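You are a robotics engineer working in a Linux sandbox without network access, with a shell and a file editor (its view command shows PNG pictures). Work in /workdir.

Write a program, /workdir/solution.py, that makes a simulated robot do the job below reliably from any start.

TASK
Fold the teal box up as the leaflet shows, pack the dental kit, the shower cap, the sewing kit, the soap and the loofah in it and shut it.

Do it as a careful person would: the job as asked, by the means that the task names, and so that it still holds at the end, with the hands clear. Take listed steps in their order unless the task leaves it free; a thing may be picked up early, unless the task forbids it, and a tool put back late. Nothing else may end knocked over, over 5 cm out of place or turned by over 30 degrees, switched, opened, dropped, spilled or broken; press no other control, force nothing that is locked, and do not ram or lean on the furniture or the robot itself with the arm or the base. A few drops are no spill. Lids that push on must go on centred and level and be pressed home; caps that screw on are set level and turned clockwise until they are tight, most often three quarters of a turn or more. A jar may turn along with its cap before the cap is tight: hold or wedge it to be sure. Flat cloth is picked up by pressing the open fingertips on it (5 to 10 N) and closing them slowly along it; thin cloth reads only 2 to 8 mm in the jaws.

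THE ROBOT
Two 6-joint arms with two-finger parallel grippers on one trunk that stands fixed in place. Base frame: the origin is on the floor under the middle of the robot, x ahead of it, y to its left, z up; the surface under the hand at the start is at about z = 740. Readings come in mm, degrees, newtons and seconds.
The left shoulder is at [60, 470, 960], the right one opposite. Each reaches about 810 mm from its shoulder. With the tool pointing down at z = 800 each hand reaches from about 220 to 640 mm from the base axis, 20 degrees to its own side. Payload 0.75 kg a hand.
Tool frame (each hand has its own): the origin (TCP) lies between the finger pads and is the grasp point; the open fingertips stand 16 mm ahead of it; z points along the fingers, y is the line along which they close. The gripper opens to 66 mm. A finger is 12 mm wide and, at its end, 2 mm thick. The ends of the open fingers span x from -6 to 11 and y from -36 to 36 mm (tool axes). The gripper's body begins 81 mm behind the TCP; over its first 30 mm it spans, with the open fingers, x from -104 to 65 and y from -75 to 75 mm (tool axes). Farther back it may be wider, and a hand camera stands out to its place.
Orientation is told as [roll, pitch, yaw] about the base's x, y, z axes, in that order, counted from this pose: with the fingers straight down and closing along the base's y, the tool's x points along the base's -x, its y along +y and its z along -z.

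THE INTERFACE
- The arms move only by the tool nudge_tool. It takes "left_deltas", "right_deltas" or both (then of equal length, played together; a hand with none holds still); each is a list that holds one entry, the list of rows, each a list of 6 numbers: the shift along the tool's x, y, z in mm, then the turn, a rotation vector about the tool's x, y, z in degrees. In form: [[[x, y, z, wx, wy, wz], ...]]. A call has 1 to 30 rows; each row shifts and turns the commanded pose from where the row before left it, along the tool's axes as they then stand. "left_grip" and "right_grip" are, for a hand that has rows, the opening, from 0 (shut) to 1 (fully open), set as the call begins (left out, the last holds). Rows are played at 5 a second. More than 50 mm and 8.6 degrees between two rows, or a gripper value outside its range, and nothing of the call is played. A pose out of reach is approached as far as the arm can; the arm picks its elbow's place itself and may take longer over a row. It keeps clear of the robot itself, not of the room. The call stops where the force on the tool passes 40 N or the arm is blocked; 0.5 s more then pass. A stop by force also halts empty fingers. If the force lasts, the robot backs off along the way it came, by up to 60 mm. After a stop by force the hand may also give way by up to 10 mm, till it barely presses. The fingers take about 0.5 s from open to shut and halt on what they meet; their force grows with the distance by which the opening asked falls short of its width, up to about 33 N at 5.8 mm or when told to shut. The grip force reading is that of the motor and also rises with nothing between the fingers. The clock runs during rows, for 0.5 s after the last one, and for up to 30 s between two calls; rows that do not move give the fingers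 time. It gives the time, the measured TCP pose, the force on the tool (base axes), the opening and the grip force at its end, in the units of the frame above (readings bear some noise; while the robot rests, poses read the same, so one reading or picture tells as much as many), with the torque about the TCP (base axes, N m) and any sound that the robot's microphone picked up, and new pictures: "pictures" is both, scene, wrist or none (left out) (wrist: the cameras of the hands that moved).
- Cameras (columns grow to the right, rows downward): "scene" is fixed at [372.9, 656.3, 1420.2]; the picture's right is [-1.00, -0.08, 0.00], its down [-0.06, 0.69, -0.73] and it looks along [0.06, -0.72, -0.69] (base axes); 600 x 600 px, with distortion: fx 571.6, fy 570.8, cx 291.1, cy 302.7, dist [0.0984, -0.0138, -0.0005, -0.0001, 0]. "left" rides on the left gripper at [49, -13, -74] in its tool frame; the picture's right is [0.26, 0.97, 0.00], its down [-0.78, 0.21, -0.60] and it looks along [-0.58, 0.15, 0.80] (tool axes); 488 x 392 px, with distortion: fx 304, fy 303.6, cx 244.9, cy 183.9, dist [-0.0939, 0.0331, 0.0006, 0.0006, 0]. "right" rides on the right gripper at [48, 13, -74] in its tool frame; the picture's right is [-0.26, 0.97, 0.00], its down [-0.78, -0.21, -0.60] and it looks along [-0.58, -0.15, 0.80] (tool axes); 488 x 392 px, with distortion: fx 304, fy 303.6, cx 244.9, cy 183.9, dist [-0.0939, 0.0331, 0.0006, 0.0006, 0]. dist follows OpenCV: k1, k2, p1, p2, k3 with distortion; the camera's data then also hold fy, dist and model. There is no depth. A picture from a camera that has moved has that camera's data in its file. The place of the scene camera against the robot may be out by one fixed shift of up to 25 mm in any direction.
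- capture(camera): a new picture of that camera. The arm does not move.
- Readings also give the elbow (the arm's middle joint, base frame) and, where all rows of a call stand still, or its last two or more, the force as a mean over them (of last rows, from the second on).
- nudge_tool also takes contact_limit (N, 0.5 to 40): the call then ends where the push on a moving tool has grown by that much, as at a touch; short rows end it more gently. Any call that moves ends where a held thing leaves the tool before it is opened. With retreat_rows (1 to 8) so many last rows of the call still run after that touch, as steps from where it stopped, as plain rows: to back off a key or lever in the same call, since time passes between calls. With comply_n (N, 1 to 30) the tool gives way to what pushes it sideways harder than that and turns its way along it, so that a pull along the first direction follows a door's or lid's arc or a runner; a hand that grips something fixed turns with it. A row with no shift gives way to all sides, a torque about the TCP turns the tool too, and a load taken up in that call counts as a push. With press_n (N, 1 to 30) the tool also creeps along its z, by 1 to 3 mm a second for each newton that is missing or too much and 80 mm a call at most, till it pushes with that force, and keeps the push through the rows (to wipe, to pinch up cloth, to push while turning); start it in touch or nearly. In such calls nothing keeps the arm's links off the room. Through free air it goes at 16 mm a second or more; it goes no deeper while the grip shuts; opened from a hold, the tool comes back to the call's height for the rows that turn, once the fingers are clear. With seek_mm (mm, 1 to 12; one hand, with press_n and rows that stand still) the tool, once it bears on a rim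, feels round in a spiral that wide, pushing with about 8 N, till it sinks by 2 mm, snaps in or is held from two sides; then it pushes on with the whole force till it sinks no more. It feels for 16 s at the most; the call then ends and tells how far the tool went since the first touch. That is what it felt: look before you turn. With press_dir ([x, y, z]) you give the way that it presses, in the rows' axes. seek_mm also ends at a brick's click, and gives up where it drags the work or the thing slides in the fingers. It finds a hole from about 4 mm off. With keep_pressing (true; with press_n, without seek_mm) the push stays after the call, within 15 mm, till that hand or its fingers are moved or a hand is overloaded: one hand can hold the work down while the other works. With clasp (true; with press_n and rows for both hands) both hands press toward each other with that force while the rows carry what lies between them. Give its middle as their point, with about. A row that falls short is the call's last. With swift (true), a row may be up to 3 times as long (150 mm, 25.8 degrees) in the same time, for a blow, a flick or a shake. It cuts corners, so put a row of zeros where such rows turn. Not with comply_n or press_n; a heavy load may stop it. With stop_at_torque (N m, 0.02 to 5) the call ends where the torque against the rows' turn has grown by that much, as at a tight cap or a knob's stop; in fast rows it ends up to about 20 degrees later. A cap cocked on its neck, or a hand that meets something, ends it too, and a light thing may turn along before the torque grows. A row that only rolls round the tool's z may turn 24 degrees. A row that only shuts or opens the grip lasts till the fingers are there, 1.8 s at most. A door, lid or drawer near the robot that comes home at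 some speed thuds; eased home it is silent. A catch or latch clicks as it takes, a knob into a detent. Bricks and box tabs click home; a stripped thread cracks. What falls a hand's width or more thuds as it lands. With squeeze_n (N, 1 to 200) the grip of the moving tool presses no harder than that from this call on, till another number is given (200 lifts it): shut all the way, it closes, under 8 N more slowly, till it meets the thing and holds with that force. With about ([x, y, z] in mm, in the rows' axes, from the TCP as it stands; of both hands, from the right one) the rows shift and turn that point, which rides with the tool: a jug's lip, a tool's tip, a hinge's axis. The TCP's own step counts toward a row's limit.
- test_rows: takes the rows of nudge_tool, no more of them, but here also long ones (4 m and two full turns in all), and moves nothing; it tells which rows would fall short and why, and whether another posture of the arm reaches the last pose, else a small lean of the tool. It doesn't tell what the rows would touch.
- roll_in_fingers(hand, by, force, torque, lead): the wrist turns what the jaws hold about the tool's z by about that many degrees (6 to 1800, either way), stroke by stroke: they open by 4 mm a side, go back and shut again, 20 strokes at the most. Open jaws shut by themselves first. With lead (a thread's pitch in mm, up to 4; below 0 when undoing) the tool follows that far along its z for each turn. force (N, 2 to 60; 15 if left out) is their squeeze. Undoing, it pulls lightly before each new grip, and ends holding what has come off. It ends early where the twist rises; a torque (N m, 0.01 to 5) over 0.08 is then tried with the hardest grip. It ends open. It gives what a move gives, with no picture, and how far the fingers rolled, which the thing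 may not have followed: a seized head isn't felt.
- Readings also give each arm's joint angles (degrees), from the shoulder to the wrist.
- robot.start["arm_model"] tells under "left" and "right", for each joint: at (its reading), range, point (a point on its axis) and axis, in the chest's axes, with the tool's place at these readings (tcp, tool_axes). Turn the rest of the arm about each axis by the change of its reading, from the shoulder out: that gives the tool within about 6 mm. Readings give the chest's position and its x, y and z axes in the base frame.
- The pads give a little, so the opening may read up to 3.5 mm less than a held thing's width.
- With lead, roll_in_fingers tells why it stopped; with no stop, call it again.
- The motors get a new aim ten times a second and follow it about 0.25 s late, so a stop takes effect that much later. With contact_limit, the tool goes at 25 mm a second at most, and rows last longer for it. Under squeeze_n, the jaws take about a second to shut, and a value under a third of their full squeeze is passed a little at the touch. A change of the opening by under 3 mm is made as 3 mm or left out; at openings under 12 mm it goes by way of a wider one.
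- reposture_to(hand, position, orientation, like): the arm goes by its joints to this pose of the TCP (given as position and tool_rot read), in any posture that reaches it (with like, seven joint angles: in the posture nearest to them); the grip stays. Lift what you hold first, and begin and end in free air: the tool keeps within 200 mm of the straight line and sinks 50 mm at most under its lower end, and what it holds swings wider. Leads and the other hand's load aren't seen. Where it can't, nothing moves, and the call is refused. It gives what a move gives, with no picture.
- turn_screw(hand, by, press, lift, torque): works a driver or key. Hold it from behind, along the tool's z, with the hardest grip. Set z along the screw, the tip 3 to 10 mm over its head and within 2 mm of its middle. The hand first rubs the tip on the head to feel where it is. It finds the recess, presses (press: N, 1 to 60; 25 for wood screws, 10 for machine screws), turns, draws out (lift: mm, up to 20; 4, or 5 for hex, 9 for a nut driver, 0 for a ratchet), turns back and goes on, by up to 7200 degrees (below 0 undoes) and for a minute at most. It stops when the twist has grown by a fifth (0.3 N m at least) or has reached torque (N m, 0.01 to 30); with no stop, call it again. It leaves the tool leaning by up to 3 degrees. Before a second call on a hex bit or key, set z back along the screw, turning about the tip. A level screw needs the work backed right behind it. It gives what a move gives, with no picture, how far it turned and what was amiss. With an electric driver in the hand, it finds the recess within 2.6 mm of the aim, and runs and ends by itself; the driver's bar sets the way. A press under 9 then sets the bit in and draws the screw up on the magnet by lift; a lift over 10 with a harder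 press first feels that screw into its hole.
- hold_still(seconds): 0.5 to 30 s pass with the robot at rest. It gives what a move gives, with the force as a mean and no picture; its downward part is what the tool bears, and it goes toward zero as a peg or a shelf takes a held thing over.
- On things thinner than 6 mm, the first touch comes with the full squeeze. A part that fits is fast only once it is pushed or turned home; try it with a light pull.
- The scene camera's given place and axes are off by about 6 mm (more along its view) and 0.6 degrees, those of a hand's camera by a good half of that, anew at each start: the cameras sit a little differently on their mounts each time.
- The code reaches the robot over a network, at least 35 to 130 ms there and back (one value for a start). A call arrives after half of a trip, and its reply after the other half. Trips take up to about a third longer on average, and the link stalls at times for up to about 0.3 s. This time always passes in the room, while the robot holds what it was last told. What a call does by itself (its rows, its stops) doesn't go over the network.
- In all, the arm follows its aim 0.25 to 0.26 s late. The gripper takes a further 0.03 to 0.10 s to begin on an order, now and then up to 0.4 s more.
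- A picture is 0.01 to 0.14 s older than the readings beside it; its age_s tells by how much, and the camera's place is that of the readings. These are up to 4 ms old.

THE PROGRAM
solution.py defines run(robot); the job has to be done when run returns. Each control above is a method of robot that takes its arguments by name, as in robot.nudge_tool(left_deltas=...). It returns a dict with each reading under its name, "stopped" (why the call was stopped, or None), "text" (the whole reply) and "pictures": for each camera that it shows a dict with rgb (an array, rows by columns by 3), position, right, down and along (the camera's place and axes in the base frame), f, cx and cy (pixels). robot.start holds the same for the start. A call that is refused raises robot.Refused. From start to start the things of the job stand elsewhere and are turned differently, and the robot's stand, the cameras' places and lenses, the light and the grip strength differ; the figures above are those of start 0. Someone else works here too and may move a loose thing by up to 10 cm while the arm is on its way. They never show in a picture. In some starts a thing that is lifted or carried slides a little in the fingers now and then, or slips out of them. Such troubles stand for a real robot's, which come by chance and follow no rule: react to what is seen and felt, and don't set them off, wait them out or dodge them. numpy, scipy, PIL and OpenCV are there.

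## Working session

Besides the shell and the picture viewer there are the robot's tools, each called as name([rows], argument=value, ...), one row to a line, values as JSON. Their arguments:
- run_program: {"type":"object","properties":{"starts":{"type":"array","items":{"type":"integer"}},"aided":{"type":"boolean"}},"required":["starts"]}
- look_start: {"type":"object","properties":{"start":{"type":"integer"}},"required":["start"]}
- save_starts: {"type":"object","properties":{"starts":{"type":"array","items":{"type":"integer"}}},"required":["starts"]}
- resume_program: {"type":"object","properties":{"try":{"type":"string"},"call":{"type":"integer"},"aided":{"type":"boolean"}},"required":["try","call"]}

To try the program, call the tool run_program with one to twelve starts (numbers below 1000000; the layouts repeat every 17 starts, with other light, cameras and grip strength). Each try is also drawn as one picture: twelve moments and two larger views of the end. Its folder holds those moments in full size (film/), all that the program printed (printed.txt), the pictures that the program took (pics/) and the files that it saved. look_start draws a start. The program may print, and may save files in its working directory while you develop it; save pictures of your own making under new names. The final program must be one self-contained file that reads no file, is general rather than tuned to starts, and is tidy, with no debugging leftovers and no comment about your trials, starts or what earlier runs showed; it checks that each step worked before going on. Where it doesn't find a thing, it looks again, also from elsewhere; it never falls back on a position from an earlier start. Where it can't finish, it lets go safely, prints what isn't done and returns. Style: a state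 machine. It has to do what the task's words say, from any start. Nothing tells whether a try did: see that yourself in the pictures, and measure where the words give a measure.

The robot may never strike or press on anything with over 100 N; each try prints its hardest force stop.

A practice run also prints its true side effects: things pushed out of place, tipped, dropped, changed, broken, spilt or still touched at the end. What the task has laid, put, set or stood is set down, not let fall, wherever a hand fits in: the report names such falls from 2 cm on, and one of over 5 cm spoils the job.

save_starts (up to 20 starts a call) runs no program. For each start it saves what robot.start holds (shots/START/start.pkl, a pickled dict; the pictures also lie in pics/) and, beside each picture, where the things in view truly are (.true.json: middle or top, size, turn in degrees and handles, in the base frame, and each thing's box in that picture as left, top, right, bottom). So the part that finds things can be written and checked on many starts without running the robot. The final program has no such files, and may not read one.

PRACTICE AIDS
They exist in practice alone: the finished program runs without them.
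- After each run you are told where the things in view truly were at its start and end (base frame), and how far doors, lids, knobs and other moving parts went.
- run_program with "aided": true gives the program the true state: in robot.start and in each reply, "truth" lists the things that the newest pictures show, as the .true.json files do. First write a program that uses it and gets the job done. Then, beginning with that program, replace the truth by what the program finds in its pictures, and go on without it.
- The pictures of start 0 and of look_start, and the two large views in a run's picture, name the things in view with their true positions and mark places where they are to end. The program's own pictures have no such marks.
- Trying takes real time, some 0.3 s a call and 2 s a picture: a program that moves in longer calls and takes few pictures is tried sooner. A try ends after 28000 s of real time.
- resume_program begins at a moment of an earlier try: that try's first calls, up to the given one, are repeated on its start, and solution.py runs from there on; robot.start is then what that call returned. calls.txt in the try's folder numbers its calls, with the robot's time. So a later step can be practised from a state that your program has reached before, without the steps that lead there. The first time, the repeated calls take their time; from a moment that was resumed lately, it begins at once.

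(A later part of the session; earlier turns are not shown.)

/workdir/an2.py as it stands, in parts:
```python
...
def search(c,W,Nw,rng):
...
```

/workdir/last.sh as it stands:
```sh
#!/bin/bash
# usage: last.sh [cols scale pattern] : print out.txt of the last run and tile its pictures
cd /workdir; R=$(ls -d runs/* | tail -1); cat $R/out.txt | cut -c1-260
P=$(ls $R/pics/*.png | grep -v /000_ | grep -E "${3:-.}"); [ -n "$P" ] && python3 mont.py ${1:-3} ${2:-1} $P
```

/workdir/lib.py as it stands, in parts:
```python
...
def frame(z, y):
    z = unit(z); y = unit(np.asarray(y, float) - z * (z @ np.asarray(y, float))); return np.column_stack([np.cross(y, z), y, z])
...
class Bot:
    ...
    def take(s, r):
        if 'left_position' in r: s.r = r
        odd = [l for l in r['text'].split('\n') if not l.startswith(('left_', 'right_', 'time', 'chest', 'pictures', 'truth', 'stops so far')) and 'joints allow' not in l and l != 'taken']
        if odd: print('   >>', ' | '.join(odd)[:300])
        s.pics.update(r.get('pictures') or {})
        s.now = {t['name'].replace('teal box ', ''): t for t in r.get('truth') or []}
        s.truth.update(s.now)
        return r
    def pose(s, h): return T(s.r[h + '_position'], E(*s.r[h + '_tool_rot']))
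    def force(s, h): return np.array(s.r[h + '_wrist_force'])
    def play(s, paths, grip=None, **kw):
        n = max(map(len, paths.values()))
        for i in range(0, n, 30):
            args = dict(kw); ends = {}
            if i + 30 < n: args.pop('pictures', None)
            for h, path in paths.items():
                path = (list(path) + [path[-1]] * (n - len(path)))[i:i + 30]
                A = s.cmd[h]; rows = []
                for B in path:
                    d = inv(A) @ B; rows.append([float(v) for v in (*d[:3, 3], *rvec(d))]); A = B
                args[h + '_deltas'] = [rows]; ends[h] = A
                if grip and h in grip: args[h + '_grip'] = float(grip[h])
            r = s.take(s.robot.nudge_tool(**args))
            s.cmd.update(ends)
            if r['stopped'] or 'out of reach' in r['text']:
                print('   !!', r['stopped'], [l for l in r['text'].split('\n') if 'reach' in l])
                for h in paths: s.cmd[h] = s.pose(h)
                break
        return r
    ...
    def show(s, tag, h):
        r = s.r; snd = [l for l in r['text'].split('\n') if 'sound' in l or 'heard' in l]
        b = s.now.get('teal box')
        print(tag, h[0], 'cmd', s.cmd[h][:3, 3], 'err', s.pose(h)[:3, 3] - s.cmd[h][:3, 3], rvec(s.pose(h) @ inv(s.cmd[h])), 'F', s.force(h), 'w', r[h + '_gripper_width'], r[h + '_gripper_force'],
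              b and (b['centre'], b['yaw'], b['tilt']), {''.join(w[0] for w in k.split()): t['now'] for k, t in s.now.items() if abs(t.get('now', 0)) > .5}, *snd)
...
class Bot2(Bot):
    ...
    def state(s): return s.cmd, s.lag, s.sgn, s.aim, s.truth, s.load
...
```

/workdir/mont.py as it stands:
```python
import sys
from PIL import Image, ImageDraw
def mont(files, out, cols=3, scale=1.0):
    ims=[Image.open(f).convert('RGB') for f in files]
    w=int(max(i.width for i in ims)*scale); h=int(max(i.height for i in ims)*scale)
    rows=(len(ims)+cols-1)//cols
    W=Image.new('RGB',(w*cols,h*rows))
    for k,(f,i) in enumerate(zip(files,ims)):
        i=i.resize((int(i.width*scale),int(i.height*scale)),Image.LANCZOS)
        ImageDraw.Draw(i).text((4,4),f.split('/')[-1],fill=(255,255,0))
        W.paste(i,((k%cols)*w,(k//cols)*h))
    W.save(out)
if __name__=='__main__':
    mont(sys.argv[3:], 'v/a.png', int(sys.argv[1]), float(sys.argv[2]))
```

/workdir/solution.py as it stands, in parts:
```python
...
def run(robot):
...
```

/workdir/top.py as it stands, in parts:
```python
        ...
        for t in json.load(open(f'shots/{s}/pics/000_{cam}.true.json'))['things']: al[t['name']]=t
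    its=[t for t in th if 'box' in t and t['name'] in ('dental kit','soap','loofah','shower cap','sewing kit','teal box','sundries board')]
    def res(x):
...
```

View /workdir/v/a.png

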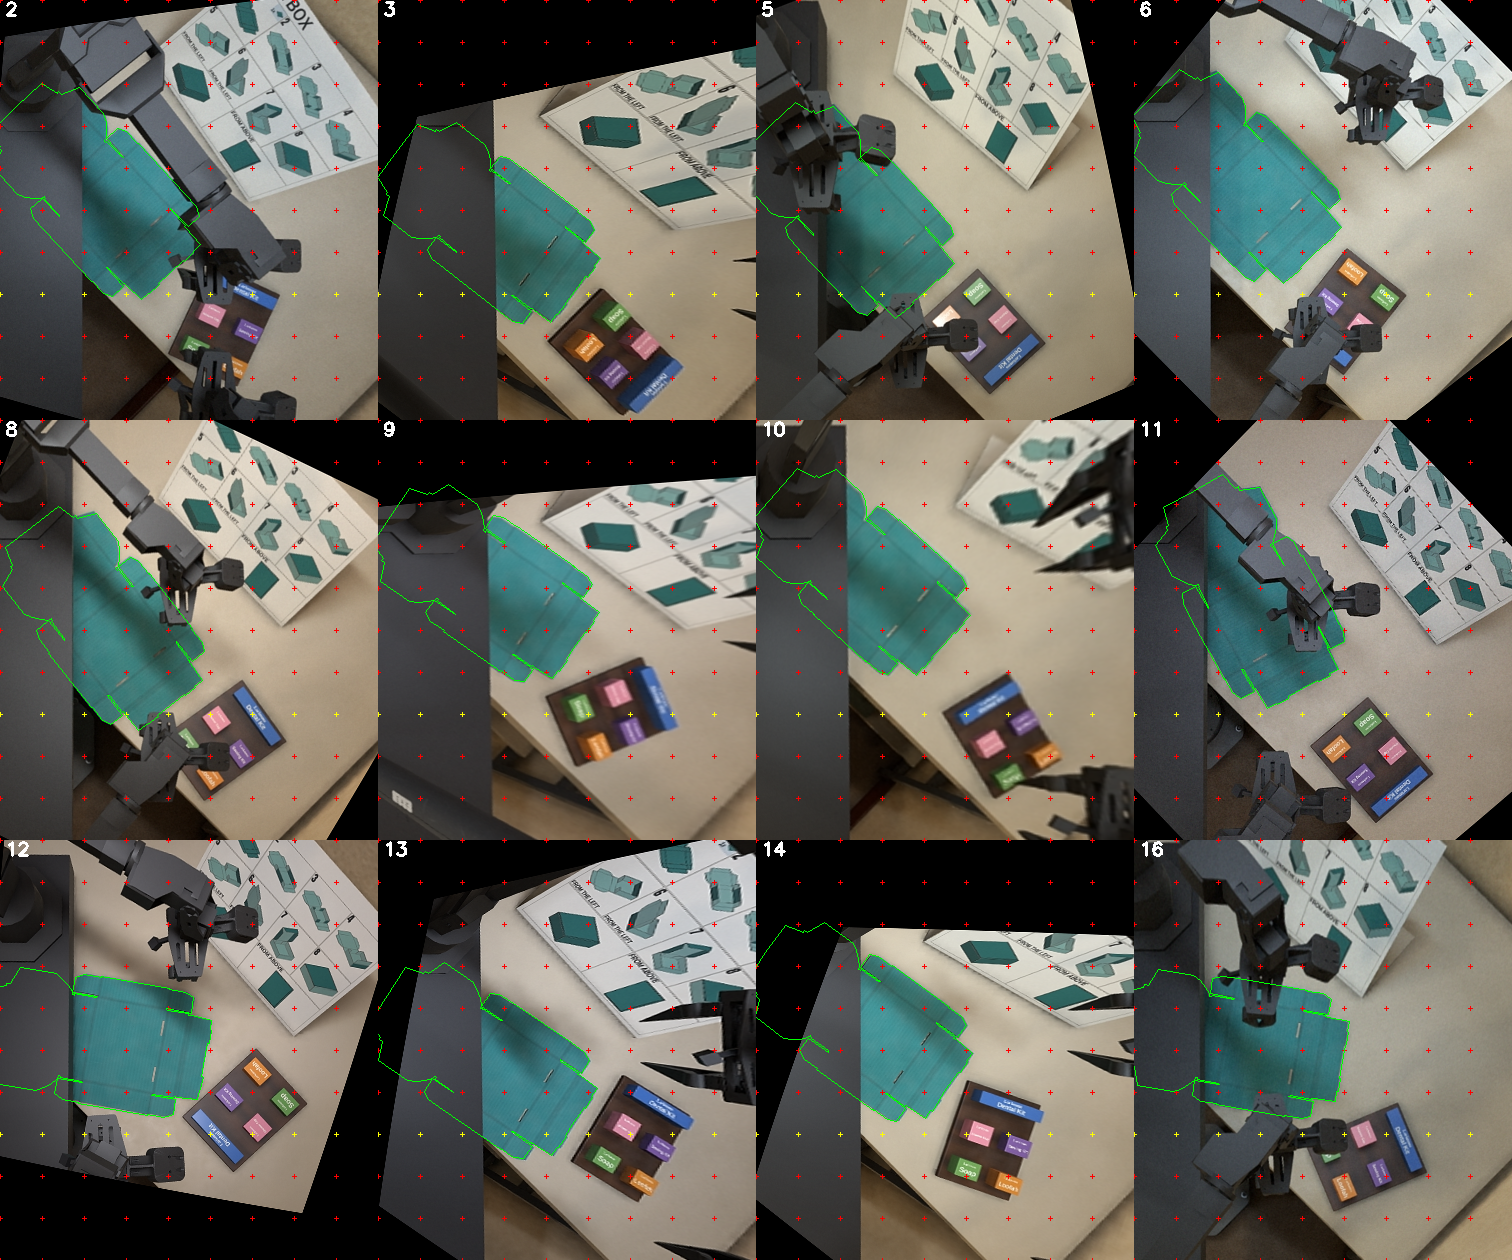

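```bash
cd /workdir
cat > core.py <<'EOF'
import itertools
import numpy as np
import cv2
from scipy.optimize import least_squares
from scipy.spatial.transform import Rotation

TABLE = 740.0
HANDS = ('left', 'right')
OTHER = {'left': 'right', 'right': 'left'}
SHOULDER = {'left': np.array([60., 470, 960]), 'right': np.array([60., -470, 960])}
UPPER_ARM, FOREARM, HAND, ELBOW_SET = 305.9, 300.0, 199.7, 11.3
TIP, OPEN = 16.0, 66.0
DECK_X, DECK_Z = 172.0, 836.0
DOWN = np.diag([-1., 1., -1.])


def sind(a): return np.sin(np.radians(a))
def cosd(a): return np.cos(np.radians(a))
def atand(y, x): return np.degrees(np.arctan2(y, x))
def wrap(a): return (a + 180) % 360 - 180
def norm(v): return np.linalg.norm(v, axis=-1)


def rot(axis, deg):
    """4x4 turn (or an array of them) about 'x', 'y' or 'z'."""
    i, j = {'x': (1, 2), 'y': (2, 0), 'z': (0, 1)}[axis]
    M = np.tile(np.eye(4), np.shape(deg) + (1, 1))
    M[..., i, i] = M[..., j, j] = cosd(deg)
    M[..., j, i] = sind(deg)
    M[..., i, j] = -sind(deg)
    return M


def shift(x=0., y=0., z=0.):
    x, y, z = np.broadcast_arrays(x, y, z)
    M = np.tile(np.eye(4), x.shape + (1, 1))
    M[..., 0, 3], M[..., 1, 3], M[..., 2, 3] = x, y, z
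    return M


def rigid(p, R):
    M = shift(*p)
    M[:3, :3] = R
    return M


def twist(v):
    """Pose from a shift (mm) and a rotation vector (degrees)."""
    return rigid(v[:3], Rotation.from_rotvec(v[3:6], degrees=True).as_matrix())


def untwist(M):
    return np.r_[M[:3, 3], Rotation.from_matrix(M[:3, :3]).as_rotvec(degrees=True)]


inv = np.linalg.inv


def apply(M, P):
    return np.asarray(P, float) @ np.swapaxes(M[..., :3, :3], -1, -2) + (M[..., None, :3, 3] if M.ndim > 2 else M[:3, 3])


def line(A, B, mm=25., deg=6., least=1):
    """Poses from A (left out) to B in equal steps."""
    d = untwist(inv(A) @ B)
    n = max(least, int(np.ceil(max(norm(d[:3]) / mm, norm(d[3:]) / deg) - 1e-9)))
    return [A @ twist(d * (i + 1) / n) for i in range(n)]


def ik(hand, M):
    """Joint angles for tool poses, and the distance from shoulder to wrist."""
    w = M[..., :3, 3] - HAND * M[..., :3, 2] - SHOULDER[hand]
    head, r, d = atand(w[..., 1], w[..., 0]), norm(w[..., :2]), norm(w)
    bend = np.arccos(np.clip((d * d - UPPER_ARM ** 2 - FOREARM ** 2) / (2 * UPPER_ARM * FOREARM), -1, 1))
    up = atand(r, w[..., 2]) - atand(FOREARM * np.sin(bend), UPPER_ARM + FOREARM * np.cos(bend))
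    bend = np.degrees(bend)
    R = rot('y', -up - bend) @ rot('z', -head) @ M
    return np.stack([head, up - ELBOW_SET, bend + ELBOW_SET, atand(R[..., 1, 2], R[..., 0, 2]),
                     np.degrees(np.arccos(np.clip(R[..., 2, 2], -1, 1))), atand(R[..., 2, 1], -R[..., 2, 0])], -1), d


def chain(hand, q):
    """Points on the joint axes, the axes, and the tool pose."""
    q = np.moveaxis(np.asarray(q, float), -1, 0)
    A = shift(*SHOULDER[hand]) @ rot('z', q[0])
    B = A @ rot('y', q[1] + ELBOW_SET) @ shift(z=UPPER_ARM)
    C = B @ rot('y', q[2] - ELBOW_SET) @ shift(z=FOREARM) @ rot('z', q[3])
    D = C @ rot('y', q[4])
    points = np.stack([F[..., :3, 3] for F in (A, A, B, C, C, C)], -2)
    axes = np.stack([F[..., :3, k] for F, k in ((A, 2), (A, 1), (A, 1), (C, 2), (C, 1), (D, 2))], -2)
    return points, axes, D @ rot('z', q[5]) @ shift(z=HAND)


def fk(hand, q):
    return chain(hand, q)[2]


def hand_balls(width):
    """The gripper as balls (x, y, z, radius) in the tool frame."""
    fingers = [[0, s * (width / 2 + t), z, r] for s in (-1, 1) for z, t, r in ((-12, 4, 11), (-35, 8, 17), (-58, 12, 23))]
    bar = [[0, y, -90, 17] for y in (-60, -32, 0, 32, 60)]
    camera = [[46, y, -88, 19] for y in (-13, 13)]
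    rear = [[-86, 0, -120, 28], [-45, 0, -125, 22], [0, 0, -125, 38], [0, 0, -165, 36], [0, 0, -205, 42]]
    return np.array(fingers + bar + camera + rear, float)


def arm_balls(hand, M, width=OPEN):
    """Centres and radii of balls that cover hand and arm."""
    balls = hand_balls(width)
    P = chain(hand, ik(hand, M)[0])[0]
    t = np.arange(1, 7)[:, None] / 6
    fore = P[..., 3:4, :] + t * (P[..., 2:3, :] - P[..., 3:4, :])
    upper = P[..., 2:3, :] + t[:4] * (P[..., :1, :] - P[..., 2:3, :])
    return np.concatenate([apply(M, balls[:, :3]), fore, upper], -2), np.r_[balls[:, 3], [33] * 5, 48, [38] * 4]


def reach_margin(hand, M):
    """Room (about mm) left to the ends of the arm's joints."""
    q, d = ik(hand, M)
    return np.minimum.reduce([596 - d, 3 * (66 - q[..., 1]), 3 * (121 - q[..., 4]), 3 * (q[..., 4] - 12),
                              3 * (150 - abs(q[..., 3])), 3 * (167 - abs(q[..., 5])), d - 250])


def deck_margin(C, r):
    dx, dz = C[..., 0] - DECK_X, C[..., 2] - DECK_Z
    return (np.hypot(np.maximum(dx, 0), np.maximum(dz, 0)) + np.minimum(np.maximum(dx, dz), 0) - r).min(-1)


def arms_margin(left, right):
    (A, a), (B, b) = left, right
    return (norm(A[..., :, None, :] - B[..., None, :, :]) - a[:, None] - b).min((-1, -2))


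class Blocked(Exception):
    """A move was stopped or fell short."""


class Arm:
    """One arm: turns wanted true tool poses and pushes into commands for soft joints with friction."""
    FRICTION = np.array([.17, .74, .44, .19, .21, .19])
    SAG = np.array([0, -.135, -.06, -.5, 0, 0])
    STIFFNESS = np.radians([90, 255, 250, 45, 70, 20]) * 1000

    def __init__(self, name, reading):
        self.name = name
        self.offsets = np.zeros(6)
        self.lag = np.zeros(6)
        self.read(reading)
        self.restart()

    def read(self, r):
        turn = Rotation.from_euler('xyz', r[self.name + '_tool_rot'], degrees=True).as_matrix()
        self.reported = rigid(r[self.name + '_position'], turn @ DOWN)
        self.q = ik(self.name, self.reported)[0]
        self.width = r[self.name + '_gripper_width']
        self.force = np.array(r[self.name + '_wrist_force'])

    def restart(self):
        """After a stop the robot goes on from where it is."""
        self.command = self.reported
        self.aim = self.pose()
        self.way = np.zeros(6)
        self.load = np.array([0, 0, 0, 0, 0, TIP])
        self.last = self.q.copy()

    def pose(self):
        return fk(self.name, self.q + self.offsets)

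    def error(self):
        return self.pose()[:3, 3] - self.aim[:3, 3]

    def setpoint(self, M, load):
        """The command that brings the tool to M while it pushes with load (force, point in the tool frame)."""
        q = ik(self.name, M)[0]
        P, A, _ = chain(self.name, q)
        weight = sum(m * np.cross(c - P, [0, 0, -9.81e-3]) * (np.arange(6) < n)[:, None] for c, m, n in
                     (((P[0] + P[2]) / 2, .8, 2), ((P[2] + P[3]) / 2, .7, 3), (P[3] + 80 * M[:3, 2] - 6 * M[:3, 0], .8, 6)))
        q = q - self.offsets + np.cross(A, apply(M, load[3:]) - P) @ load[:3] / self.STIFFNESS
        step = wrap(q - self.last)
        moved = abs(step) > .06
        self.way = np.where(moved, np.sign(step), self.way)
        self.last = np.where(moved, q, self.last)
        return fk(self.name, q + self.lag + self.SAG * (weight * A).sum(1) + self.FRICTION * self.way)

    def commands(self, path, load=None):
        begin = self.load
        self.load = begin if load is None else np.array(load, float)
        out = [self.command]
        for i, M in enumerate(path):
            out += line(out[-1], self.setpoint(M, begin + (self.load - begin) * (i + 1) / len(path)), 49, 8.5)
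        self.aim = path[-1]
        return out[1:]
EOF
cat > dev.py <<'EOF'
import sys, pickle, time
from core import *
np.set_printoptions(precision=1, suppress=True, linewidth=220)
OFFS = {0: {'left': [-.67, .24, -.15, 1.76, -.87, -1.34], 'right': [-1.06, -.11, .23, .91, 1.5, -1.01]},
        7: {'left': [.76, .1, -.13, .6, 2.52, 3.44], 'right': [-.82, -.19, .28, 1.03, .94, -.54]}}
PARK = {'left': shift(330, 470, 950) @ rigid([0, 0, 0], DOWN), 'right': shift(330, -470, 950) @ rigid([0, 0, 0], DOWN)}
def quiet(): sys.stdout = open('out.txt', 'w', buffering=1)
def margins(h, M, other=None):
    M = np.array(M); B = arm_balls(h, M)
    out = [reach_margin(h, M).min(), deck_margin(*B).min(), (B[0][..., 6:, 2] - B[1][6:] - TABLE).min()]
    if other is not None: out.append(arms_margin(B, arm_balls(OTHER[h], other)).min())
    return np.round(out).astype(int)
class Dev:
    def __init__(s, robot, start=7, state=None):
        s.robot = robot; s.truth = {}; s.pics = {}
        s.arm = {h: Arm(h, robot.start) for h in HANDS} if state is None else state[0]
        if state is None:
            for h in HANDS: s.arm[h].offsets = np.array(OFFS[start][h]); s.arm[h].restart()
        else: s.truth = state[1]
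        s.calls = 0 if state is None else state[2]
        s.take(robot.start); s.calls -= 1
    def save(s, name):
        pickle.dump((s.arm, s.truth, s.calls), open(name + '.pkl', 'wb')); print('saved', name, 'call', s.calls)
    def take(s, r):
        s.calls += 1
        if 'left_position' in r:
            s.r = r
            for a in s.arm.values(): a.read(r)
        odd = [l for l in r['text'].split('\n') if not l.startswith(('left_', 'right_', 'time', 'chest', 'pictures', 'truth', 'stops so far')) and 'joints allow' not in l and l != 'taken']
        if odd: print('   >>', ' | '.join(odd)[:200])
        s.pics.update(r.get('pictures') or {})
        s.now = {t['name'].replace('teal box ', ''): t for t in r.get('truth') or []}
        s.truth.update(s.now)
        return r
    def look(s, cam): return s.take(s.robot.capture(camera=cam))
    def box(s):
        b = s.truth['teal box']; return shift(*b['centre'][:2], TABLE) @ rot('z', b['yaw'])
    def move(s, paths, loads={}, grips={}, **kw):
        for h, p in paths.items():
            m = margins(h, p, s.arm[OTHER[h]].aim if len(paths) == 1 else paths[OTHER[h]][-1])
            if m.min() < -3: print('   margins', h, m)
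            if m[0] < -10: raise Blocked('reach')
        cmds = {h: s.arm[h].commands(p, loads.get(h)) for h, p in paths.items()}
        n = max(map(len, cmds.values()))
        for i in range(0, n, 30):
            args = dict(kw)
            if i + 30 < n: args.pop('pictures', None)
            for h, c in cmds.items():
                c = [s.arm[h].command] + (c + c[-1:] * (n - len(c)))[i:i + 30]
                args[h + '_deltas'] = [[untwist(inv(A) @ B).tolist() for A, B in zip(c, c[1:])]]; s.arm[h].command = c[-1]
                if h in grips: args[h + '_grip'] = grips[h] / OPEN
            r = s.take(s.robot.nudge_tool(**args))
            if r['stopped'] or 'out of reach' in r['text']:
                for h in paths: s.arm[h].restart()
                raise Blocked(r['stopped'])
        return r
    def to(s, h, *goals, mm=25., deg=6., least=1, load=None, grip=None, **kw):
        path = [s.arm[h].aim]
        for G in goals: path += line(path[-1], G, mm, deg, least)
        return s.move({h: path[1:]}, {h: load}, {} if grip is None else {h: grip}, **kw)
    def stay(s, h, rows, **kw): return s.to(h, s.arm[h].aim, least=rows, **kw)
    def travel(s, h, M, rise=90, **kw):
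        a = s.arm[h]; A = a.aim; top = max(A[2, 3], M[2, 3], TABLE + TIP + rise)
        A1 = shift(z=top - A[2, 3]) @ A; B1 = shift(z=top - M[2, 3]) @ M
        q0, q1 = ik(h, A1)[0], ik(h, B1)[0]
        mid = [fk(h, q0 + (q1 - q0) * t) for t in np.linspace(0, 1, 13)[1:]]
        mid = [shift(z=max(0, top - m[2, 3])) @ m for m in mid]
        path = [A]
        for G in [A1] + mid + [M]: path += line(path[-1], G, 40, 8)
        s.move({h: path[1:]}, **kw); s.learn(h)
    def learn(s, h, gain=.8):
        a = s.arm[h]; e = wrap(ik(h, a.aim)[0] - a.offsets - a.q)
        a.lag += gain * e; return e
    def settle(s, h, tol=1., n=3):
        a = s.arm[h]
        for i in range(n):
            if norm(a.error()) < tol: break
            a.last = a.q.copy()
            s.move({h: [a.aim] * 2}); e = wrap(ik(h, a.aim)[0] - a.offsets - a.q); a.lag += .7 * e * (e * a.way > 0)
    def show(s, tag, h, F=np.eye(4)):
        r = s.r; a = s.arm[h]; b = s.now.get('teal box')
        tips = apply(inv(F) @ a.pose(), [[0, -a.width / 2, 16], [0, a.width / 2, 16]])
        print(tag, h[0], *tips, 'e', a.error() @ F[:3, :3], 'F', np.round(a.force @ F[:3, :3]).astype(int), 'g', a.width, r[h + '_gripper_force'],
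              b and '%d,%d,%d/%d/%d' % (*b['centre'], b['yaw'], b['tilt']), ' '.join('%s=%.0f' % (''.join(w[0] for w in k.split()), t['now']) for k, t in s.now.items() if abs(t.get('now', 0)) > .5))
def pad(F, u, v, w, lean=0, roll=0, yaw=0, point=(0, 33, 16), flip=1):
    """Tool pose with the pad point (along v, along u, toward the tip) at u, v, w of frame F."""
    base = rigid([0, 0, 0], np.array([[0, 1, 0], [1, 0, 0], [0, 0, -1.]]))
    return F @ shift(u, v, w) @ rot('z', yaw) @ rot('x', roll) @ rot('y', lean) @ base @ shift(*-np.array(point, float)) @ rot('z', 0 if flip > 0 else 180)
def push(F, f, point=(0, 33, 16), flip=1): return [*(F[:3, :3] @ f), point[0] * flip, point[1] * flip, point[2]]
EOF
python3 - <<'EOF'
from dev import *
import re
log = pickle.load(open('runs/026_start7/log.pkl','rb')); o=[]
for path,t in log:
    m=re.search(r'\(row (\d+): ([^;]*); short by ([\d.]+)',t)
    if m and 'body' in m[2]:
        k=int(m[1])-1; o.append(deck_margin(*arm_balls('right',shift(float(m[3]))@path[k])))
print(np.percentile(o,[0,5,25,50,75,95,100]))
B=shift(379,50,740)@rot('z',11); F=B@shift(101.5,0,0)
for fl in (1,-1):
  for fh in (1,-1):
    H=pad(B,-35,0,3,roll=20,point=(0,0,16),flip=fh)
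    print(fl,fh,margins('right',H),margins('left',[pad(F,51.5,55,0,7,3,-10,flip=fl),pad(F,51.5,55,5,7,-20,10,flip=fl),pad(F,30,55,35,15,-20,10,flip=fl),pad(F,-18,55,33,8,-20,0,flip=fl)],H))
EOF
```

```text
[-11.1  -3.1   1.8   4.6   6.4   9.5  12. ]
1 1 [ 42 104  73] [ 19 119  70  43]
1 -1 [ 42 104  66] [ 19 119  70  30]
-1 1 [ 42 104  73] [ 19 119  78  43]
-1 -1 [ 42 104  66] [ 19 119  78  30]
```

```bash
cd /workdir && cat > solution.py <<'EOF'
import sys; sys.path.insert(0, '/workdir')
from dev import *
def run(robot):
    quiet()
    b = Dev(robot); h = 'left'; g = 'right'; L = 51.5
    B = b.box(); F = B @ shift(101.5, 55, 0); A = b.arm[h]
    mid = (0, 0, 16)
    def hold(z): return pad(B, -35, 0, z, roll=20, point=(6, 0, 16) if 0 else (-6, 0, 16))
    c = (-6, 33, 16)
    b.travel(h, pad(F, L + 5, 0, 15, 7, 3, -10, c)); b.show('over', h, F)
    b.travel(g, hold(20)); b.show('', g, B); b.settle(g); b.show('', g, B)
    b.to(g, hold(3), mm=4); b.stay(g, 3, load=push(B, [0, 0, -24], mid)); b.show('hold', g, B)
    b.settle(h); b.show('over', h, F)
    b.to(h, pad(F, L + 4, 0, 0, 7, 3, -10, c), mm=4); b.stay(h, 2, load=push(F, [0, 0, -6], c)); b.show('table', h, F)
    z0 = apply(inv(F) @ A.pose(), c)[2]; print('z0', z0)
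    b.move({h: line(A.aim, pad(F, L, 0, z0, 7, 3, -10, c), 1), g: [b.arm[g].aim] * 4}, {h: push(F, [-10, 0, -3], c), g: push(B, [4, 0, -24], mid)}); b.show('edge', h, F)
    b.to(h, pad(F, L, 0, z0 + 5, 7, -20, -10, c), deg=4, load=push(F, [-10, 0, 0], c)); b.show('roll', h, F)
    b.to(h, pad(F, L, 0, z0 + 5, 7, -20, 0, c), deg=4); b.show('yaw0', h, F)
    c = (6, 33, 11.6); F = F @ shift(0, 12.8, 0)
    b.to(h, pad(F, L, 0, z0 + 5, 7, -20, 10, c), deg=4, load=push(F, [-10, 0, 0], c)); b.show('yaw+', h, F)
    for th in (10, 15, 20, 25, 30, 40, 50):
        b.to(h, pad(F, L * cosd(th) + 1.5 * sind(th), 0, z0 + L * sind(th), min(15, th), -20, 10, c), deg=4, mm=3, load=push(F, [-9, 0, 0], c)); b.show('th%d' % th, h, F)
    b.save('s50')
    b.look('right')
EOF
```

```text
(no output)
```

run_program(starts=[7], aided=true)

```text
start 7: the program ran to its end; ended at 33 s after 24 calls; force stops 0; side effects: welcome is still touched; welcome right side is still touched; picture: runs/027_start7/film.png
truly, at the start (base frame, mm): teal box middle [379.0, 50.0, 741.0], turned 11.0 degrees; dental kit middle [334.0, -379.0, 758.0], turned 101.0 degrees; teal box inside top [379.0, 52.0, 743.0], turned 11.0 degrees; shower cap middle [424.0, -411.0, 758.0], turned 101.0 degrees; sewing kit middle [406.0, -317.0, 756.0], turned 101.0 degrees; soap middle [510.0, -395.0, 757.0], turned 101.0 degrees; loofah middle [492.0, -300.0, 759.0], turned 101.0 degrees; teal box left front ear middle [277.0, -85.0, 741.0], turned to -0.0 degrees (shut 90.0, open 0.0); teal box left side middle [255.0, 25.0, 741.0], turned to 0.0 degrees (shut 90.0, open 0.0); teal box front wall middle [402.0, -60.0, 741.0], turned to -0.0 degrees (shut 90.0, open 0.0); teal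 box wall top middle [407.0, -88.0, 741.0], turned to -0.0 degrees (shut 90.0, open 0.0); teal box inner wall middle [413.0, -116.0, 741.0], turned to -0.0 degrees (shut 90.0, open 0.0); teal box left back ear middle [233.0, 135.0, 741.0], turned to 0.0 degrees (shut 90.0, open 0.0); teal box back wall middle [357.0, 160.0, 741.0], turned to -0.0 degrees (shut 90.0, open 0.0); teal box right front ear middle [526.0, -35.0, 741.0], turned to -0.0 degrees (shut 90.0, open 0.0); teal box right side middle [504.0, 75.0, 741.0], turned to 0.0 degrees (shut 90.0, open 0.0)
truly, at the end (base frame, mm): teal box middle [377.0, 52.0, 741.0], turned 13.0 degrees; dental kit middle [334.0, -379.0, 758.0], turned 101.0 degrees; teal box inside top [376.0, 54.0, 743.0], turned 13.0 degrees; shower cap middle [424.0, -411.0, 758.0], turned 101.0 degrees; sewing kit middle [406.0, -317.0, 756.0], turned 101.0 degrees; soap middle [510.0, -395.0, 757.0], turned 101.0 degrees; loofah middle [492.0, -300.0, 759.0], turned 101.0 degrees; teal box right side middle [494.0, 80.0, 759.0], turned to 42.0 degrees (shut 90.0, open 0.0); teal box right back ear middle [469.0, 188.0, 759.0], turned to 0.0 degrees (shut 90.0, open 0.0); teal box left side middle [253.0, 23.0, 742.0], turned to 0.0 degrees (shut 90.0, open 0.0); teal box front wall middle [402.0, -57.0, 742.0], turned to 0.0 degrees (shut 90.0, open 0.0); teal box back wall middle [351.0, 162.0, 741.0], turned to 0.0 degrees (shut 90.0, open 0.0); teal box left front ear middle [278.0, -86.0, 742.0], turned to 0.0 degrees (shut 90.0, open 0.0); teal box wall top middle [409.0, -85.0, 742.0], turned to -0.0 degrees (shut 90.0, open 0.0); teal box left back ear middle [228.0, 132.0, 742.0], turned to 0.0 degrees (shut 90.0, open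 0.0); teal box right front ear middle [519.0, -30.0, 759.0], turned to 0.0 degrees (shut 90.0, open 0.0)
truly, parts that move: teal box left front ear turns from 90 (shut) to 0 (open) degrees: -0 at the start, -0 to -0 on the way, 0 at the end; teal box left side turns from 90 (shut) to 0 (open) degrees: 0 at the start, 0 to 0 on the way, 0 at the end; teal box front wall turns from 90 (shut) to 0 (open) degrees: -0 at the start, -0 to -0 on the way, 0 at the end; teal box wall top turns from 90 (shut) to 0 (open) degrees: -0 at the start, -0 to -0 on the way, -0 at the end; teal box inner wall turns from 90 (shut) to 0 (open) degrees: -0 at the start, -0 to -0 on the way, -0 at the end; teal box left back ear turns from 90 (shut) to 0 (open) degrees: 0 at the start, 0 to 0 on the way, 0 at the end; teal box back wall turns from 90 (shut) to 0 (open) degrees: -0 at the start, -0 to -0 on the way, 0 at the end; teal box right front ear turns from 90 (shut) to 0 (open) degrees: -0 at the start, -0 to -0 on the way, 0 at the end
```

```bash
cd /workdir && ./last.sh
```

```text
over l [-3.5 15.3 31.6] [61.2  4.6 24.1] e [ 3.5 -1.1  8.6] F [ 1 -1  2] g 66.0 0.0 379,50,741/11/0 
 r [-68.3   7.3  25.8] [-2.3  7.5 26.5] e [-0.4  1.8  4.1] F [2 1 3] g 66.0 0.0 379,50,741/11/0 
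 r [-66.9   4.7  21.4] [-0.9  4.5 21.3] e [ 1.1 -1.  -0.7] F [ 9  8 -4] g 66.0 0.1 379,50,741/11/0 
hold r [-68.9   5.    4.8] [-2.9  5.3  4.8] e [-0.8 -0.4 -0.2] F [ 6  5 26] g 66.0 0.1 379,50,741/11/0 
over l [-7.7 16.9 21.5] [56.9  5.8 13.4] e [-0.7 -0.1 -1.9] F [  9 -10  -5] g 66.0 0.1 379,50,741/11/0 
table l [-7.5 16.4  8.3] [57.1  5.2  0.4] e [ 0.5 -0.6  0. ] F [1 1 7] g 66.0 0.1 379,50,741/11/0 
z0 0.046181766117214806
edge l [-15.7  17.2  10.2] [48.7  6.2  0.9] e [-3.4  0.3  1.1] F [ 20 -13  -1] g 66.0 0.0 378,51,741/12/0 
roll l [-15.4  20.7  12.9] [48.3  6.4  3.8] e [-3.6  0.8  1.5] F [14 -4  0] g 66.0 0.0 378,51,741/12/0 rs=4
yaw0 l [-17.3   9.4  12.8] [48.   6.4  4. ] e [-3.1  0.9  1.6] F [16 -6 -3] g 66.0 0.0 378,51,741/12/0 rs=4
yaw+ l [-16.2 -14.2  12.6] [48.7 -6.3  4. ] e [-3.1  1.3  1.5] F [15 -6 -2] g 66.0 0.3 378,51,741/12/0 rs=4
th10 l [-16.4 -12.7  17.1] [48.2 -5.9  5.1] e [-2.9  1.6 -1.3] F [2 6 1] g 66.0 0.3 378,51,741/12/0 rs=6
th15 l [-16.6 -10.5  27.2] [47.  -5.7 10.1] e [-2.8  1.7 -0.9] F [1 5 1] g 66.0 0.0 378,51,741/12/0 rs=11
th20 l [-17.9  -8.2  29.4] [45.5 -3.2 11.7] e [-2.9  4.  -3.3] F [19 -7 -6] g 66.0 0.1 377,52,741/13/0 rs=13
th25 l [-18.7  -8.   30.9] [44.7 -2.8 13. ] e [-2.1  4.4 -6. ] F [17 -7 -7] g 66.0 0.1 377,52,741/13/0 rs=15
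th30 l [-20.3  -7.7  36.2] [43.1 -2.4 18.4] e [-1.8  4.8 -4.6] F [17 -7 -6] g 66.0 0.1 377,52,741/13/0 rs=21
th40 l [-24.7  -7.4  45.4] [38.6 -2.  27.6] e [-1.3  5.1 -2.8] F [16 -5 -5] g 66.0 0.0 377,52,741/13/0 rs=33
th50 l [-29.5  -8.2  52.2] [33.9 -2.5 34.5] e [ 0.1  4.4 -2.3] F [15 -5 -4] g 66.0 0.0 377,52,741/13/0 rs=42
saved s50 call 23
```

```bash
cd /workdir
cat > sk.py <<'EOF'
from dev import *
MID = (0, 0, 16)
def hold_pose(B, x, y, yaw, roll, z=3, flip=1):
    return pad(B, x, y, z, roll=roll, yaw=yaw, point=(-6 * np.sign(roll), 0, 16), flip=flip)
def hold(b, g, H, V=24, rise=90):
    b.travel(g, shift(z=17) @ H, rise=rise, grips={g: 66}); b.settle(g, tol=2.5, n=2)
    b.to(g, H, mm=5); b.stay(g, 3, load=[0, 0, -V, *MID]); b.show('hold', g, b.box())
def unhold(b, g, up=80):
    b.stay(g, 2, load=[0, 0, 0, *MID]); H = b.arm[g].aim
    b.to(g, shift(z=8) @ H, shift(z=up) @ H, mm=20)
def get_under(b, h, F, L, s, flip, lean=7, N=10):
    """s: the side (along v) that the hand ends up leaning to"""
    g = OTHER[h]; A = b.arm[h]; c = (-6 * s, 33, 16); G = b.arm[g]; V = G.load[2]
    def P(u, w, roll, yaw, c, v=0): return pad(F, u, v, w, lean, roll * s, yaw * s, c, flip)
    b.travel(h, P(L + 6, 15, 3, -10, c), grips={h: 66}); b.settle(h, tol=2, n=2)
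    b.to(h, P(L + 5, 0, 3, -10, c), mm=4); b.stay(h, 2, load=push(F, [0, 0, -6], c, flip))
    z0 = apply(inv(F) @ A.pose(), np.array(c) * [flip, flip, 1])[2]; b.show('table', h, F)
    b.move({h: line(A.aim, P(L, z0, 3, -10, c), 1), g: [G.aim] * 4}, {h: push(F, [-N, 0, -3], c, flip), g: push(F, [.4 * N, 0, V], MID)}); b.show('edge', h, F)
    b.to(h, P(L, z0 + 6, -20, -10, c), deg=4, load=push(F, [-N, 0, 0], c, flip))
    c2 = (6 * s, 33, 11.6)
    b.to(h, P(L, z0 + 6, -20, 0, c), P(L, z0 + 6, -20, 10, c2, 12.8 * s), deg=4, load=push(F, [-N, 0, 0], c2, flip)); b.show('walk', h, F)
    return z0, c2
def side(b, h, F, s, flip, L=51.5):
    z0, c = get_under(b, h, F, L, s, flip); g = OTHER[h]; G = b.arm[g]
    b.to(h, *[pad(F, L * cosd(t) + 1.5 * sind(t), 12.8 * s, z0 + L * sind(t), min(15, t), -20 * s, 10 * s, c, flip) for t in (12, 18, 25, 35, 45, 55)], mm=4, deg=4, load=push(F, [-7, 0, 0], c, flip)); b.show('th55', h, F)
    c = (0, 33, 16); r = 38
    def arc(t): return pad(F, r * cosd(t) + 1.5 * sind(t), 6 * s, 1.5 + r * sind(t) - 1.5 * cosd(t), 8, -20 * s, 0, c, flip)
    b.move({h: line(b.arm[h].aim, arc(75), 6, 4), g: [G.aim]}, {h: push(F, [-3, 0, 0], c, flip), g: [0, 0, -18, *MID]}); b.show('th75', h, F)
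    b.to(h, *map(arc, (90, 105, 120)), mm=6, load=push(F, [-6, 0, -3], c, flip)); b.show('th120', h, F)
    b.stay(h, 20); b.show('held', h, F)
    b.to(h, arc(100), arc(80), pad(F, 32, 6 * s, 40, 8, -20 * s, 0, c, flip), mm=10, load=push(F, [0, 0, 0], c, flip))
    b.to(h, pad(F, 40, 6 * s, 90, 8, -20 * s, 0, c, flip)); b.show('free', h, F)
def ear_path(B, sx, sy, R, side=70, r=38, a=26):
    E = B @ shift(101.5 * sx, 83 * sy, 1.5); d = np.array([sx * cosd(side), 0, sind(side)]); n = np.array([-sx * sind(side), 0, cosd(side)]); y = np.array([0, sy, 0.])
    out = []
    for t in (-35, -15, 5, 25, 45, 65, 85, 105):
        p = 49 * d + r * (cosd(t) * y + sind(t) * n); p[2] = a
        out.append(rigid(apply(E, p), R) @ shift(z=-16))
    return out
def ear(b, h, B, sx, sy, R):
    path = ear_path(B, sx, sy, R)
    b.travel(h, path[0], grips={h: 0})
    b.to(h, *path[1:], mm=10, load=push(B, [0, -2.5 * sy, 0], MID)); b.show('ear', h, B)
    b.stay(h, 12); b.show('held', h, B)
    b.to(h, *path[-2:2:-1], mm=15, load=push(B, [0, 0, 0], MID))
    b.to(h, shift(z=60) @ b.arm[h].aim); b.show('free', h, B)
def toward(h, p, tilt, yaw):
    d = SHOULDER[h] - p; az = atand(d[1], d[0])
    return (rot('z', az) @ rot('y', tilt) @ rot('z', yaw - az))[:3, :3] @ DOWN
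EOF
python3 - <<'EOF'
from sk import *
B=shift(379,50,740)@rot('z',11); F=B@rot('z',180)@shift(101.5,55,0)
for fl in (1,-1):
  for fh in (1,-1):
    H=hold_pose(B,35,0,0,-20,flip=fh)
    print(fl,fh,margins('left',H),margins('right',[pad(F,57.5,0,0,7,3,-10,flip=fl),pad(F,51.5,0,5,7,-20,10,flip=fl),pad(F,48,0,15,15,-20,10,flip=fl),pad(F,-18,0,33,8,-20,0,flip=fl)],H))
for h,sy in (('left',1),('right',-1)):
  for sx in (1,-1):
    best=[]
    for yaw in range(-180,180,30):
      for tilt in (0,10,20):
        for fh in (1,-1):
          H=hold_pose(B,0,-50*sy,0,20*sy,flip=fh)
          P=ear_path(B,sx,sy,toward(h,apply(B,[100*sx,100*sy,0]),tilt,yaw)); m=np.r_[margins(h,P,H),margins(OTHER[h],H)]; best.append((m.min()-tilt,yaw,tilt,fh,m))
    print(h,sx,sy,max(best,key=lambda t:t[0]))
EOF
```

```text
1 1 [ 66 144  68] [16  5 70 26]
1 -1 [ 66 144  75] [16  5 70 39]
-1 1 [ 66 144  68] [13  5 78 26]
-1 -1 [ 66 144  75] [13  5 78 39]
left 1 1 (np.int64(44), -180, 0, 1, array([ 60, 142, 112,  44,  44, 133,  75]))
left -1 1 (np.int64(26), -180, 0, 1, array([ 85,  26, 112,  56,  44, 133,  75]))
right 1 -1 (np.int64(2), -180, 20, 1, array([ 22, 121,  96,  36,  46, 116,  68]))
right -1 -1 (np.int64(42), -150, 0, -1, array([ 44,  42, 112,  51,  46, 116,  75]))
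```

```bash
cd /workdir && cat > solution.py <<'EOF'
import sys; sys.path.insert(0, '/workdir')
from sk import *
def run(robot):
    quiet()
    b = Dev(robot); B = b.box()
    b.travel('left', shift(420, 250, 900) @ rigid([0, 0, 0], DOWN))
    hold(b, 'right', hold_pose(B, -35, 0, 0, 20))
    side(b, 'left', b.box() @ shift(101.5, 55, 0), 1, 1)
    unhold(b, 'right'); b.save('side1')
    B = b.box()
    b.travel('right', pad(B, -130, -90, 100, roll=20, point=MID))
    hold(b, 'left', hold_pose(B, 35, 0, 0, -20, flip=-1))
    side(b, 'right', b.box() @ rot('z', 180) @ shift(101.5, 55, 0), 1, -1)
    unhold(b, 'left'); b.save('side2')
    B = b.box()
    b.travel('right', pad(B, -100, -150, 100, roll=20, point=MID))
    hold(b, 'left', hold_pose(B, 0, 50, 0, -20, flip=-1), V=18)
    B = b.box()
    ear(b, 'right', B, -1, -1, toward('right', apply(B, [-100, -100, 0]), 0, -150))
    ear(b, 'right', b.box(), 1, -1, toward('right', apply(B, [100, -100, 0]), 20, -179))
    unhold(b, 'left'); b.save('ears1')
    b.travel('left', pad(B, 0, 200, 120, roll=-10, point=MID))
    B = b.box()
    hold(b, 'right', hold_pose(B, 0, -50, 0, 20), V=18)
    ear(b, 'left', b.box(), -1, 1, toward('left', apply(B, [-100, 100, 0]), 0, 180))
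    ear(b, 'left', b.box(), 1, 1, toward('left', apply(B, [100, 100, 0]), 0, 180))
    unhold(b, 'right'); b.save('ears2')
    b.look('left'); b.look('right'); b.look('scene')
EOF
```

```text
(no output)
```

run_program(starts=[7], aided=true)

```text
start 7: the program ran to its end; ended at 176 s after 79 calls; force stops 0; side effects: none; picture: runs/028_start7/film.png
truly, at the start (base frame, mm): teal box middle [379.0, 50.0, 741.0], turned 11.0 degrees; dental kit middle [334.0, -379.0, 758.0], turned 101.0 degrees; teal box inside top [379.0, 52.0, 743.0], turned 11.0 degrees; shower cap middle [424.0, -411.0, 758.0], turned 101.0 degrees; sewing kit middle [406.0, -317.0, 756.0], turned 101.0 degrees; soap middle [510.0, -395.0, 757.0], turned 101.0 degrees; loofah middle [492.0, -300.0, 759.0], turned 101.0 degrees; teal box left front ear middle [277.0, -85.0, 741.0], turned to -0.0 degrees (shut 90.0, open 0.0); teal box left side middle [255.0, 25.0, 741.0], turned to 0.0 degrees (shut 90.0, open 0.0); teal box front wall middle [402.0, -60.0, 741.0], turned to -0.0 degrees (shut 90.0, open 0.0); teal box wall top middle [407.0, -88.0, 741.0], turned to -0.0 degrees (shut 90.0, open 0.0); teal box inner wall middle [413.0, -116.0, 741.0], turned to -0.0 degrees (shut 90.0, open 0.0); teal box left back ear middle [233.0, 135.0, 741.0], turned to 0.0 degrees (shut 90.0, open 0.0); teal box back wall middle [357.0, 160.0, 741.0], turned to -0.0 degrees (shut 90.0, open 0.0); teal box right front ear middle [526.0, -35.0, 741.0], turned to -0.0 degrees (shut 90.0, open 0.0); teal box right side middle [504.0, 75.0, 741.0], turned to 0.0 degrees (shut 90.0, open 0.0)
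truly, at the end (base frame, mm): teal box middle [382.0, 47.0, 742.0], turned 11.0 degrees; dental kit middle [334.0, -379.0, 758.0], turned 101.0 degrees; teal box inside top [382.0, 48.0, 743.0], turned 11.0 degrees; shower cap middle [424.0, -411.0, 758.0], turned 101.0 degrees; sewing kit middle [406.0, -317.0, 756.0], turned 101.0 degrees; teal box right back ear middle [456.0, 166.0, 773.0], turned to 44.8 degrees (shut 90.0, open 0.0); teal box front wall middle [402.0, -64.0, 742.0], turned to 0.0 degrees (shut 90.0, open 0.0); teal box right front ear middle [485.0, -28.0, 777.0], turned to 70.8 degrees (shut 90.0, open 0.0); teal box wall top middle [408.0, -92.0, 742.0], turned to 0.0 degrees (shut 90.0, open 0.0); teal box back wall middle [361.0, 157.0, 741.0], turned to -0.0 degrees (shut 90.0, open 0.0); teal box right side middle [493.0, 67.0, 765.0], turned to 64.1 degrees (shut 90.0, open 0.0); teal box right lid wing middle [456.0, 287.0, 742.0], turned to 0.0 degrees (shut 90.0, open 0.0); teal box inner wall middle [413.0, -120.0, 742.0], turned to -0.0 degrees (shut 90.0, open 0.0); teal box left side middle [257.0, 24.0, 742.0], turned to 0.0 degrees (shut 90.0, open 0.0); teal box lid middle [342.0, 262.0, 741.0], turned to 0.0 degrees (shut 90.0, open 0.0); teal box left front ear middle [278.0, -87.0, 742.0], turned to 0.0 degrees (shut 90.0, open 0.0)
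truly, parts that move: teal box left front ear turns from 90 (shut) to 0 (open) degrees: -0 at the start, -0 to -0 on the way, 0 at the end; teal box left side turns from 90 (shut) to 0 (open) degrees: 0 at the start, 0 to 3.9 on the way, 0 at the end; teal box front wall turns from 90 (shut) to 0 (open) degrees: -0 at the start, -0 to 0.1 on the way, 0 at the end; teal box wall top turns from 90 (shut) to 0 (open) degrees: -0 at the start, -0 to -0 on the way, 0 at the end; teal box inner wall turns from 90 (shut) to 0 (open) degrees: -0 at the start, -0 to -0 on the way, -0 at the end; teal box left back ear turns from 90 (shut) to 0 (open) degrees: 0 at the start, 0 to 0 on the way, 0 at the end; teal box back wall turns from 90 (shut) to 0 (open) degrees: -0 at the start, -0 to -0 on the way, -0 at the end; teal box right front ear turns from 90 (shut) to 0 (open) degrees: -0 at the start, -0 to 128 on the way, 70.8 at the end
```

```bash
cd /workdir && ./last.sh
```

```text
hold r [-67.2   5.7   4.7] [-1.7  5.3  4.8] e [ 0.5 -0.2 -0.3] F [10 10 25] g 65.5 0.1 379,50,741/11/0 
table l [-7.5 17.6  8.4] [56.7  7.1  0.3] e [-0.6  1.   0. ] F [0 1 9] g 65.5 0.1 379,50,741/11/0 
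edge l [-16.1  18.1   9.7] [48.5  7.7  0.8] e [-3.8  1.4  0.9] F [ 20 -11  -1] g 66.0 0.6 378,50,741/12/0 
walk l [-16.7   0.5  12.4] [48.3  8.2  3.6] e [-3.5  2.9  0.3] F [14 -5 -3] g 66.0 0.7 378,50,741/12/0 rs=4
th55 l [-33.1   7.4  53.5] [30.4 12.8 36.3] e [-0.1  7.  -3.4] F [14 -6 -4] g 66.0 0.2 376,52,741/13/0 rs=45
th75 l [-44.   15.5  49. ] [21.4 13.5 40.3] e [10.   7.   2.6] F [13 -6 -2] g 66.0 0.1 373,51,741/14/0 rs=54
th120 l [-85.5  12.3  45.4] [-20.3   9.   35.8] e [-2.3  3.1  1.1] F [10 -4  1] g 66.0 0.0 373,51,741/14/0 rs=111
held l [-87.3  12.4  45.2] [-22.1   8.9  35.5] e [-4.1  3.   0.9] F [ 9 -4  1] g 66.0 0.0 373,51,741/14/0 rs=113
free l [-25.6  10.7  97.3] [39.8  7.4 88.5] e [-0.2  1.4 -1.4] F [ 0 -1 -3] g 66.0 0.0 373,51,741/14/0 rs=64
saved side1 call 22
hold l [64.9 -2.5  3.5] [-0.9 -1.8  3.7] e [-2.2  2.1 -1.4] F [ 0 -2 25] g 65.8 0.0 375,51,741/14/0 rs=64
table r [56.8  6.2  1.9] [-7.7 17.2 10. ] e [-0.7  0.3  1.6] F [0 0 7] g 66.0 0.0 374,51,741/14/0 rs=64
edge r [52.3  5.7  6.3] [-12.6  14.2  14.8] e [-0.2 -1.4  4.6] F [17  9 -1] g 66.0 0.1 375,52,741/14/0 ls=4 rs=64
walk r [25.2 11.4 15.4] [-39.5   5.5  26.6] e [-25.9   7.4  11.5] F [6 4 3] g 66.0 0.2 375,52,741/14/0 rs=64
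th55 r [12.9 10.  49.6] [-50.4   6.8  68.1] e [-17.    5.6   8.8] F [ 1  1 -5] g 66.0 0.1 375,52,741/14/0 rs=64
th75 r [ 2.6  7.2 43.9] [-62.5  11.6  53.7] e [-8.2  1.9  6.5] F [6 6 2] g 66.0 0.0 375,52,741/14/0 rs=64
th120 r [-31.9  13.8  39.7] [-96.9  18.2  49.7] e [-13.6   8.4   5.1] F [5 4 2] g 66.0 0.0 375,52,741/14/0 rs=64
held r [-32.3  13.8  39.6] [-97.4  18.2  49.9] e [-14.    8.4   5.2] F [5 5 2] g 66.0 0.0 375,52,741/14/0 rs=64
free r [39.1  4.9 94. ] [-26.2   8.3 103.2] e [-0.7 -0.9  4.3] F [-1 -1 -4] g 66.0 0.1 375,52,741/14/0 rs=64
saved side2 call 42
hold l [32.3 45.1  3.5] [-33.7  44.9   3.6] e [-1.  -0.3 -1.5] F [ 3 -4 21] g 66.0 0.0 376,51,741/14/0 rs=64
ear r [-86.  -67.8  27.5] [-86.  -67.8  27.5] e [-2.2  5.1 -0. ] F [-6 -6  1] g 0.0 16.6 376,51,741/14/0 rs=64
held r [-86.  -67.7  27.5] [-86.  -67.7  27.5] e [-2.2  5.2 -0. ] F [-7 -6  2] g 0.0 16.5 376,51,741/14/0 rs=64
free r [-100.8 -118.7   85.4] [-100.8 -118.7   85.4] e [ 2.3 -1.2 -2.1] F [-1  0 -4] g 0.0 16.9 376,51,741/14/0 rs=64
ear r [ 85.6 -75.3  28.4] [ 85.6 -75.3  28.4] e [ 1.7 -2.   0.9] F [-10  -9   2] g 0.0 15.8 376,51,741/14/0 rfe=124 rs=70
held r [ 79.8 -67.4  28. ] [ 79.8 -67.4  28. ] e [-4.   5.7  0.5] F [-11  -8   2] g 0.0 16.8 376,51,741/14/0 rfe=128 rs=62
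free r [ 102.2 -117.7   82.4] [ 102.2 -117.7   82.4] e [-0.9 -0.2 -5. ] F [ 0  2 -5] g 0.0 16.5 376,51,741/14/0 rfe=71 rs=60
saved ears1 call 59
hold r [-34.6 -43.    4.3] [ 31.2 -43.2   4.4] e [-1.8  1.3 -0.7] F [ 4  4 23] g 65.8 0.1 376,51,741/14/0 rfe=71 rs=60
ear l [-84.9  68.7  29.3] [-84.9  68.7  29.3] e [-1.2 -4.3  1.8] F [-2  7  1] g 0.0 15.9 376,51,741/14/0 rfe=71 rs=60
held l [-84.8  68.6  29.4] [-84.8  68.6  29.4] e [-1.1 -4.4  1.9] F [-2  6  1] g 0.0 16.7 376,51,741/14/0 rfe=71 rs=60
free l [-102.2  117.5   87.2] [-102.2  117.5   87.2] e [ 0.8  0.1 -0.3] F [ 0  1 -6] g 0.0 16.7 376,51,741/14/0 rfe=71 rs=60
ear l [103.3  89.7  31.3] [103.3  89.7  31.3] e [19.5 16.3  3.8] F [-5 21  9] g 0.0 16.6 381,47,741/11/0 rbe=82 rfe=71 rs=89
held l [103.7  89.4  31.3] [103.7  89.4  31.3] e [19.9 16.   3.8] F [-4 19  9] g 0.0 17.4 382,46,741/10/0 rbe=83 rfe=71 rs=89
free l [103.3 118.9  86.2] [103.3 118.9  86.2] e [ 0.1  1.5 -1.3] F [ 1  0 -5] g 0.0 16.5 382,46,741/10/0 rbe=45 rfe=71 rs=64
saved ears2 call 76
```

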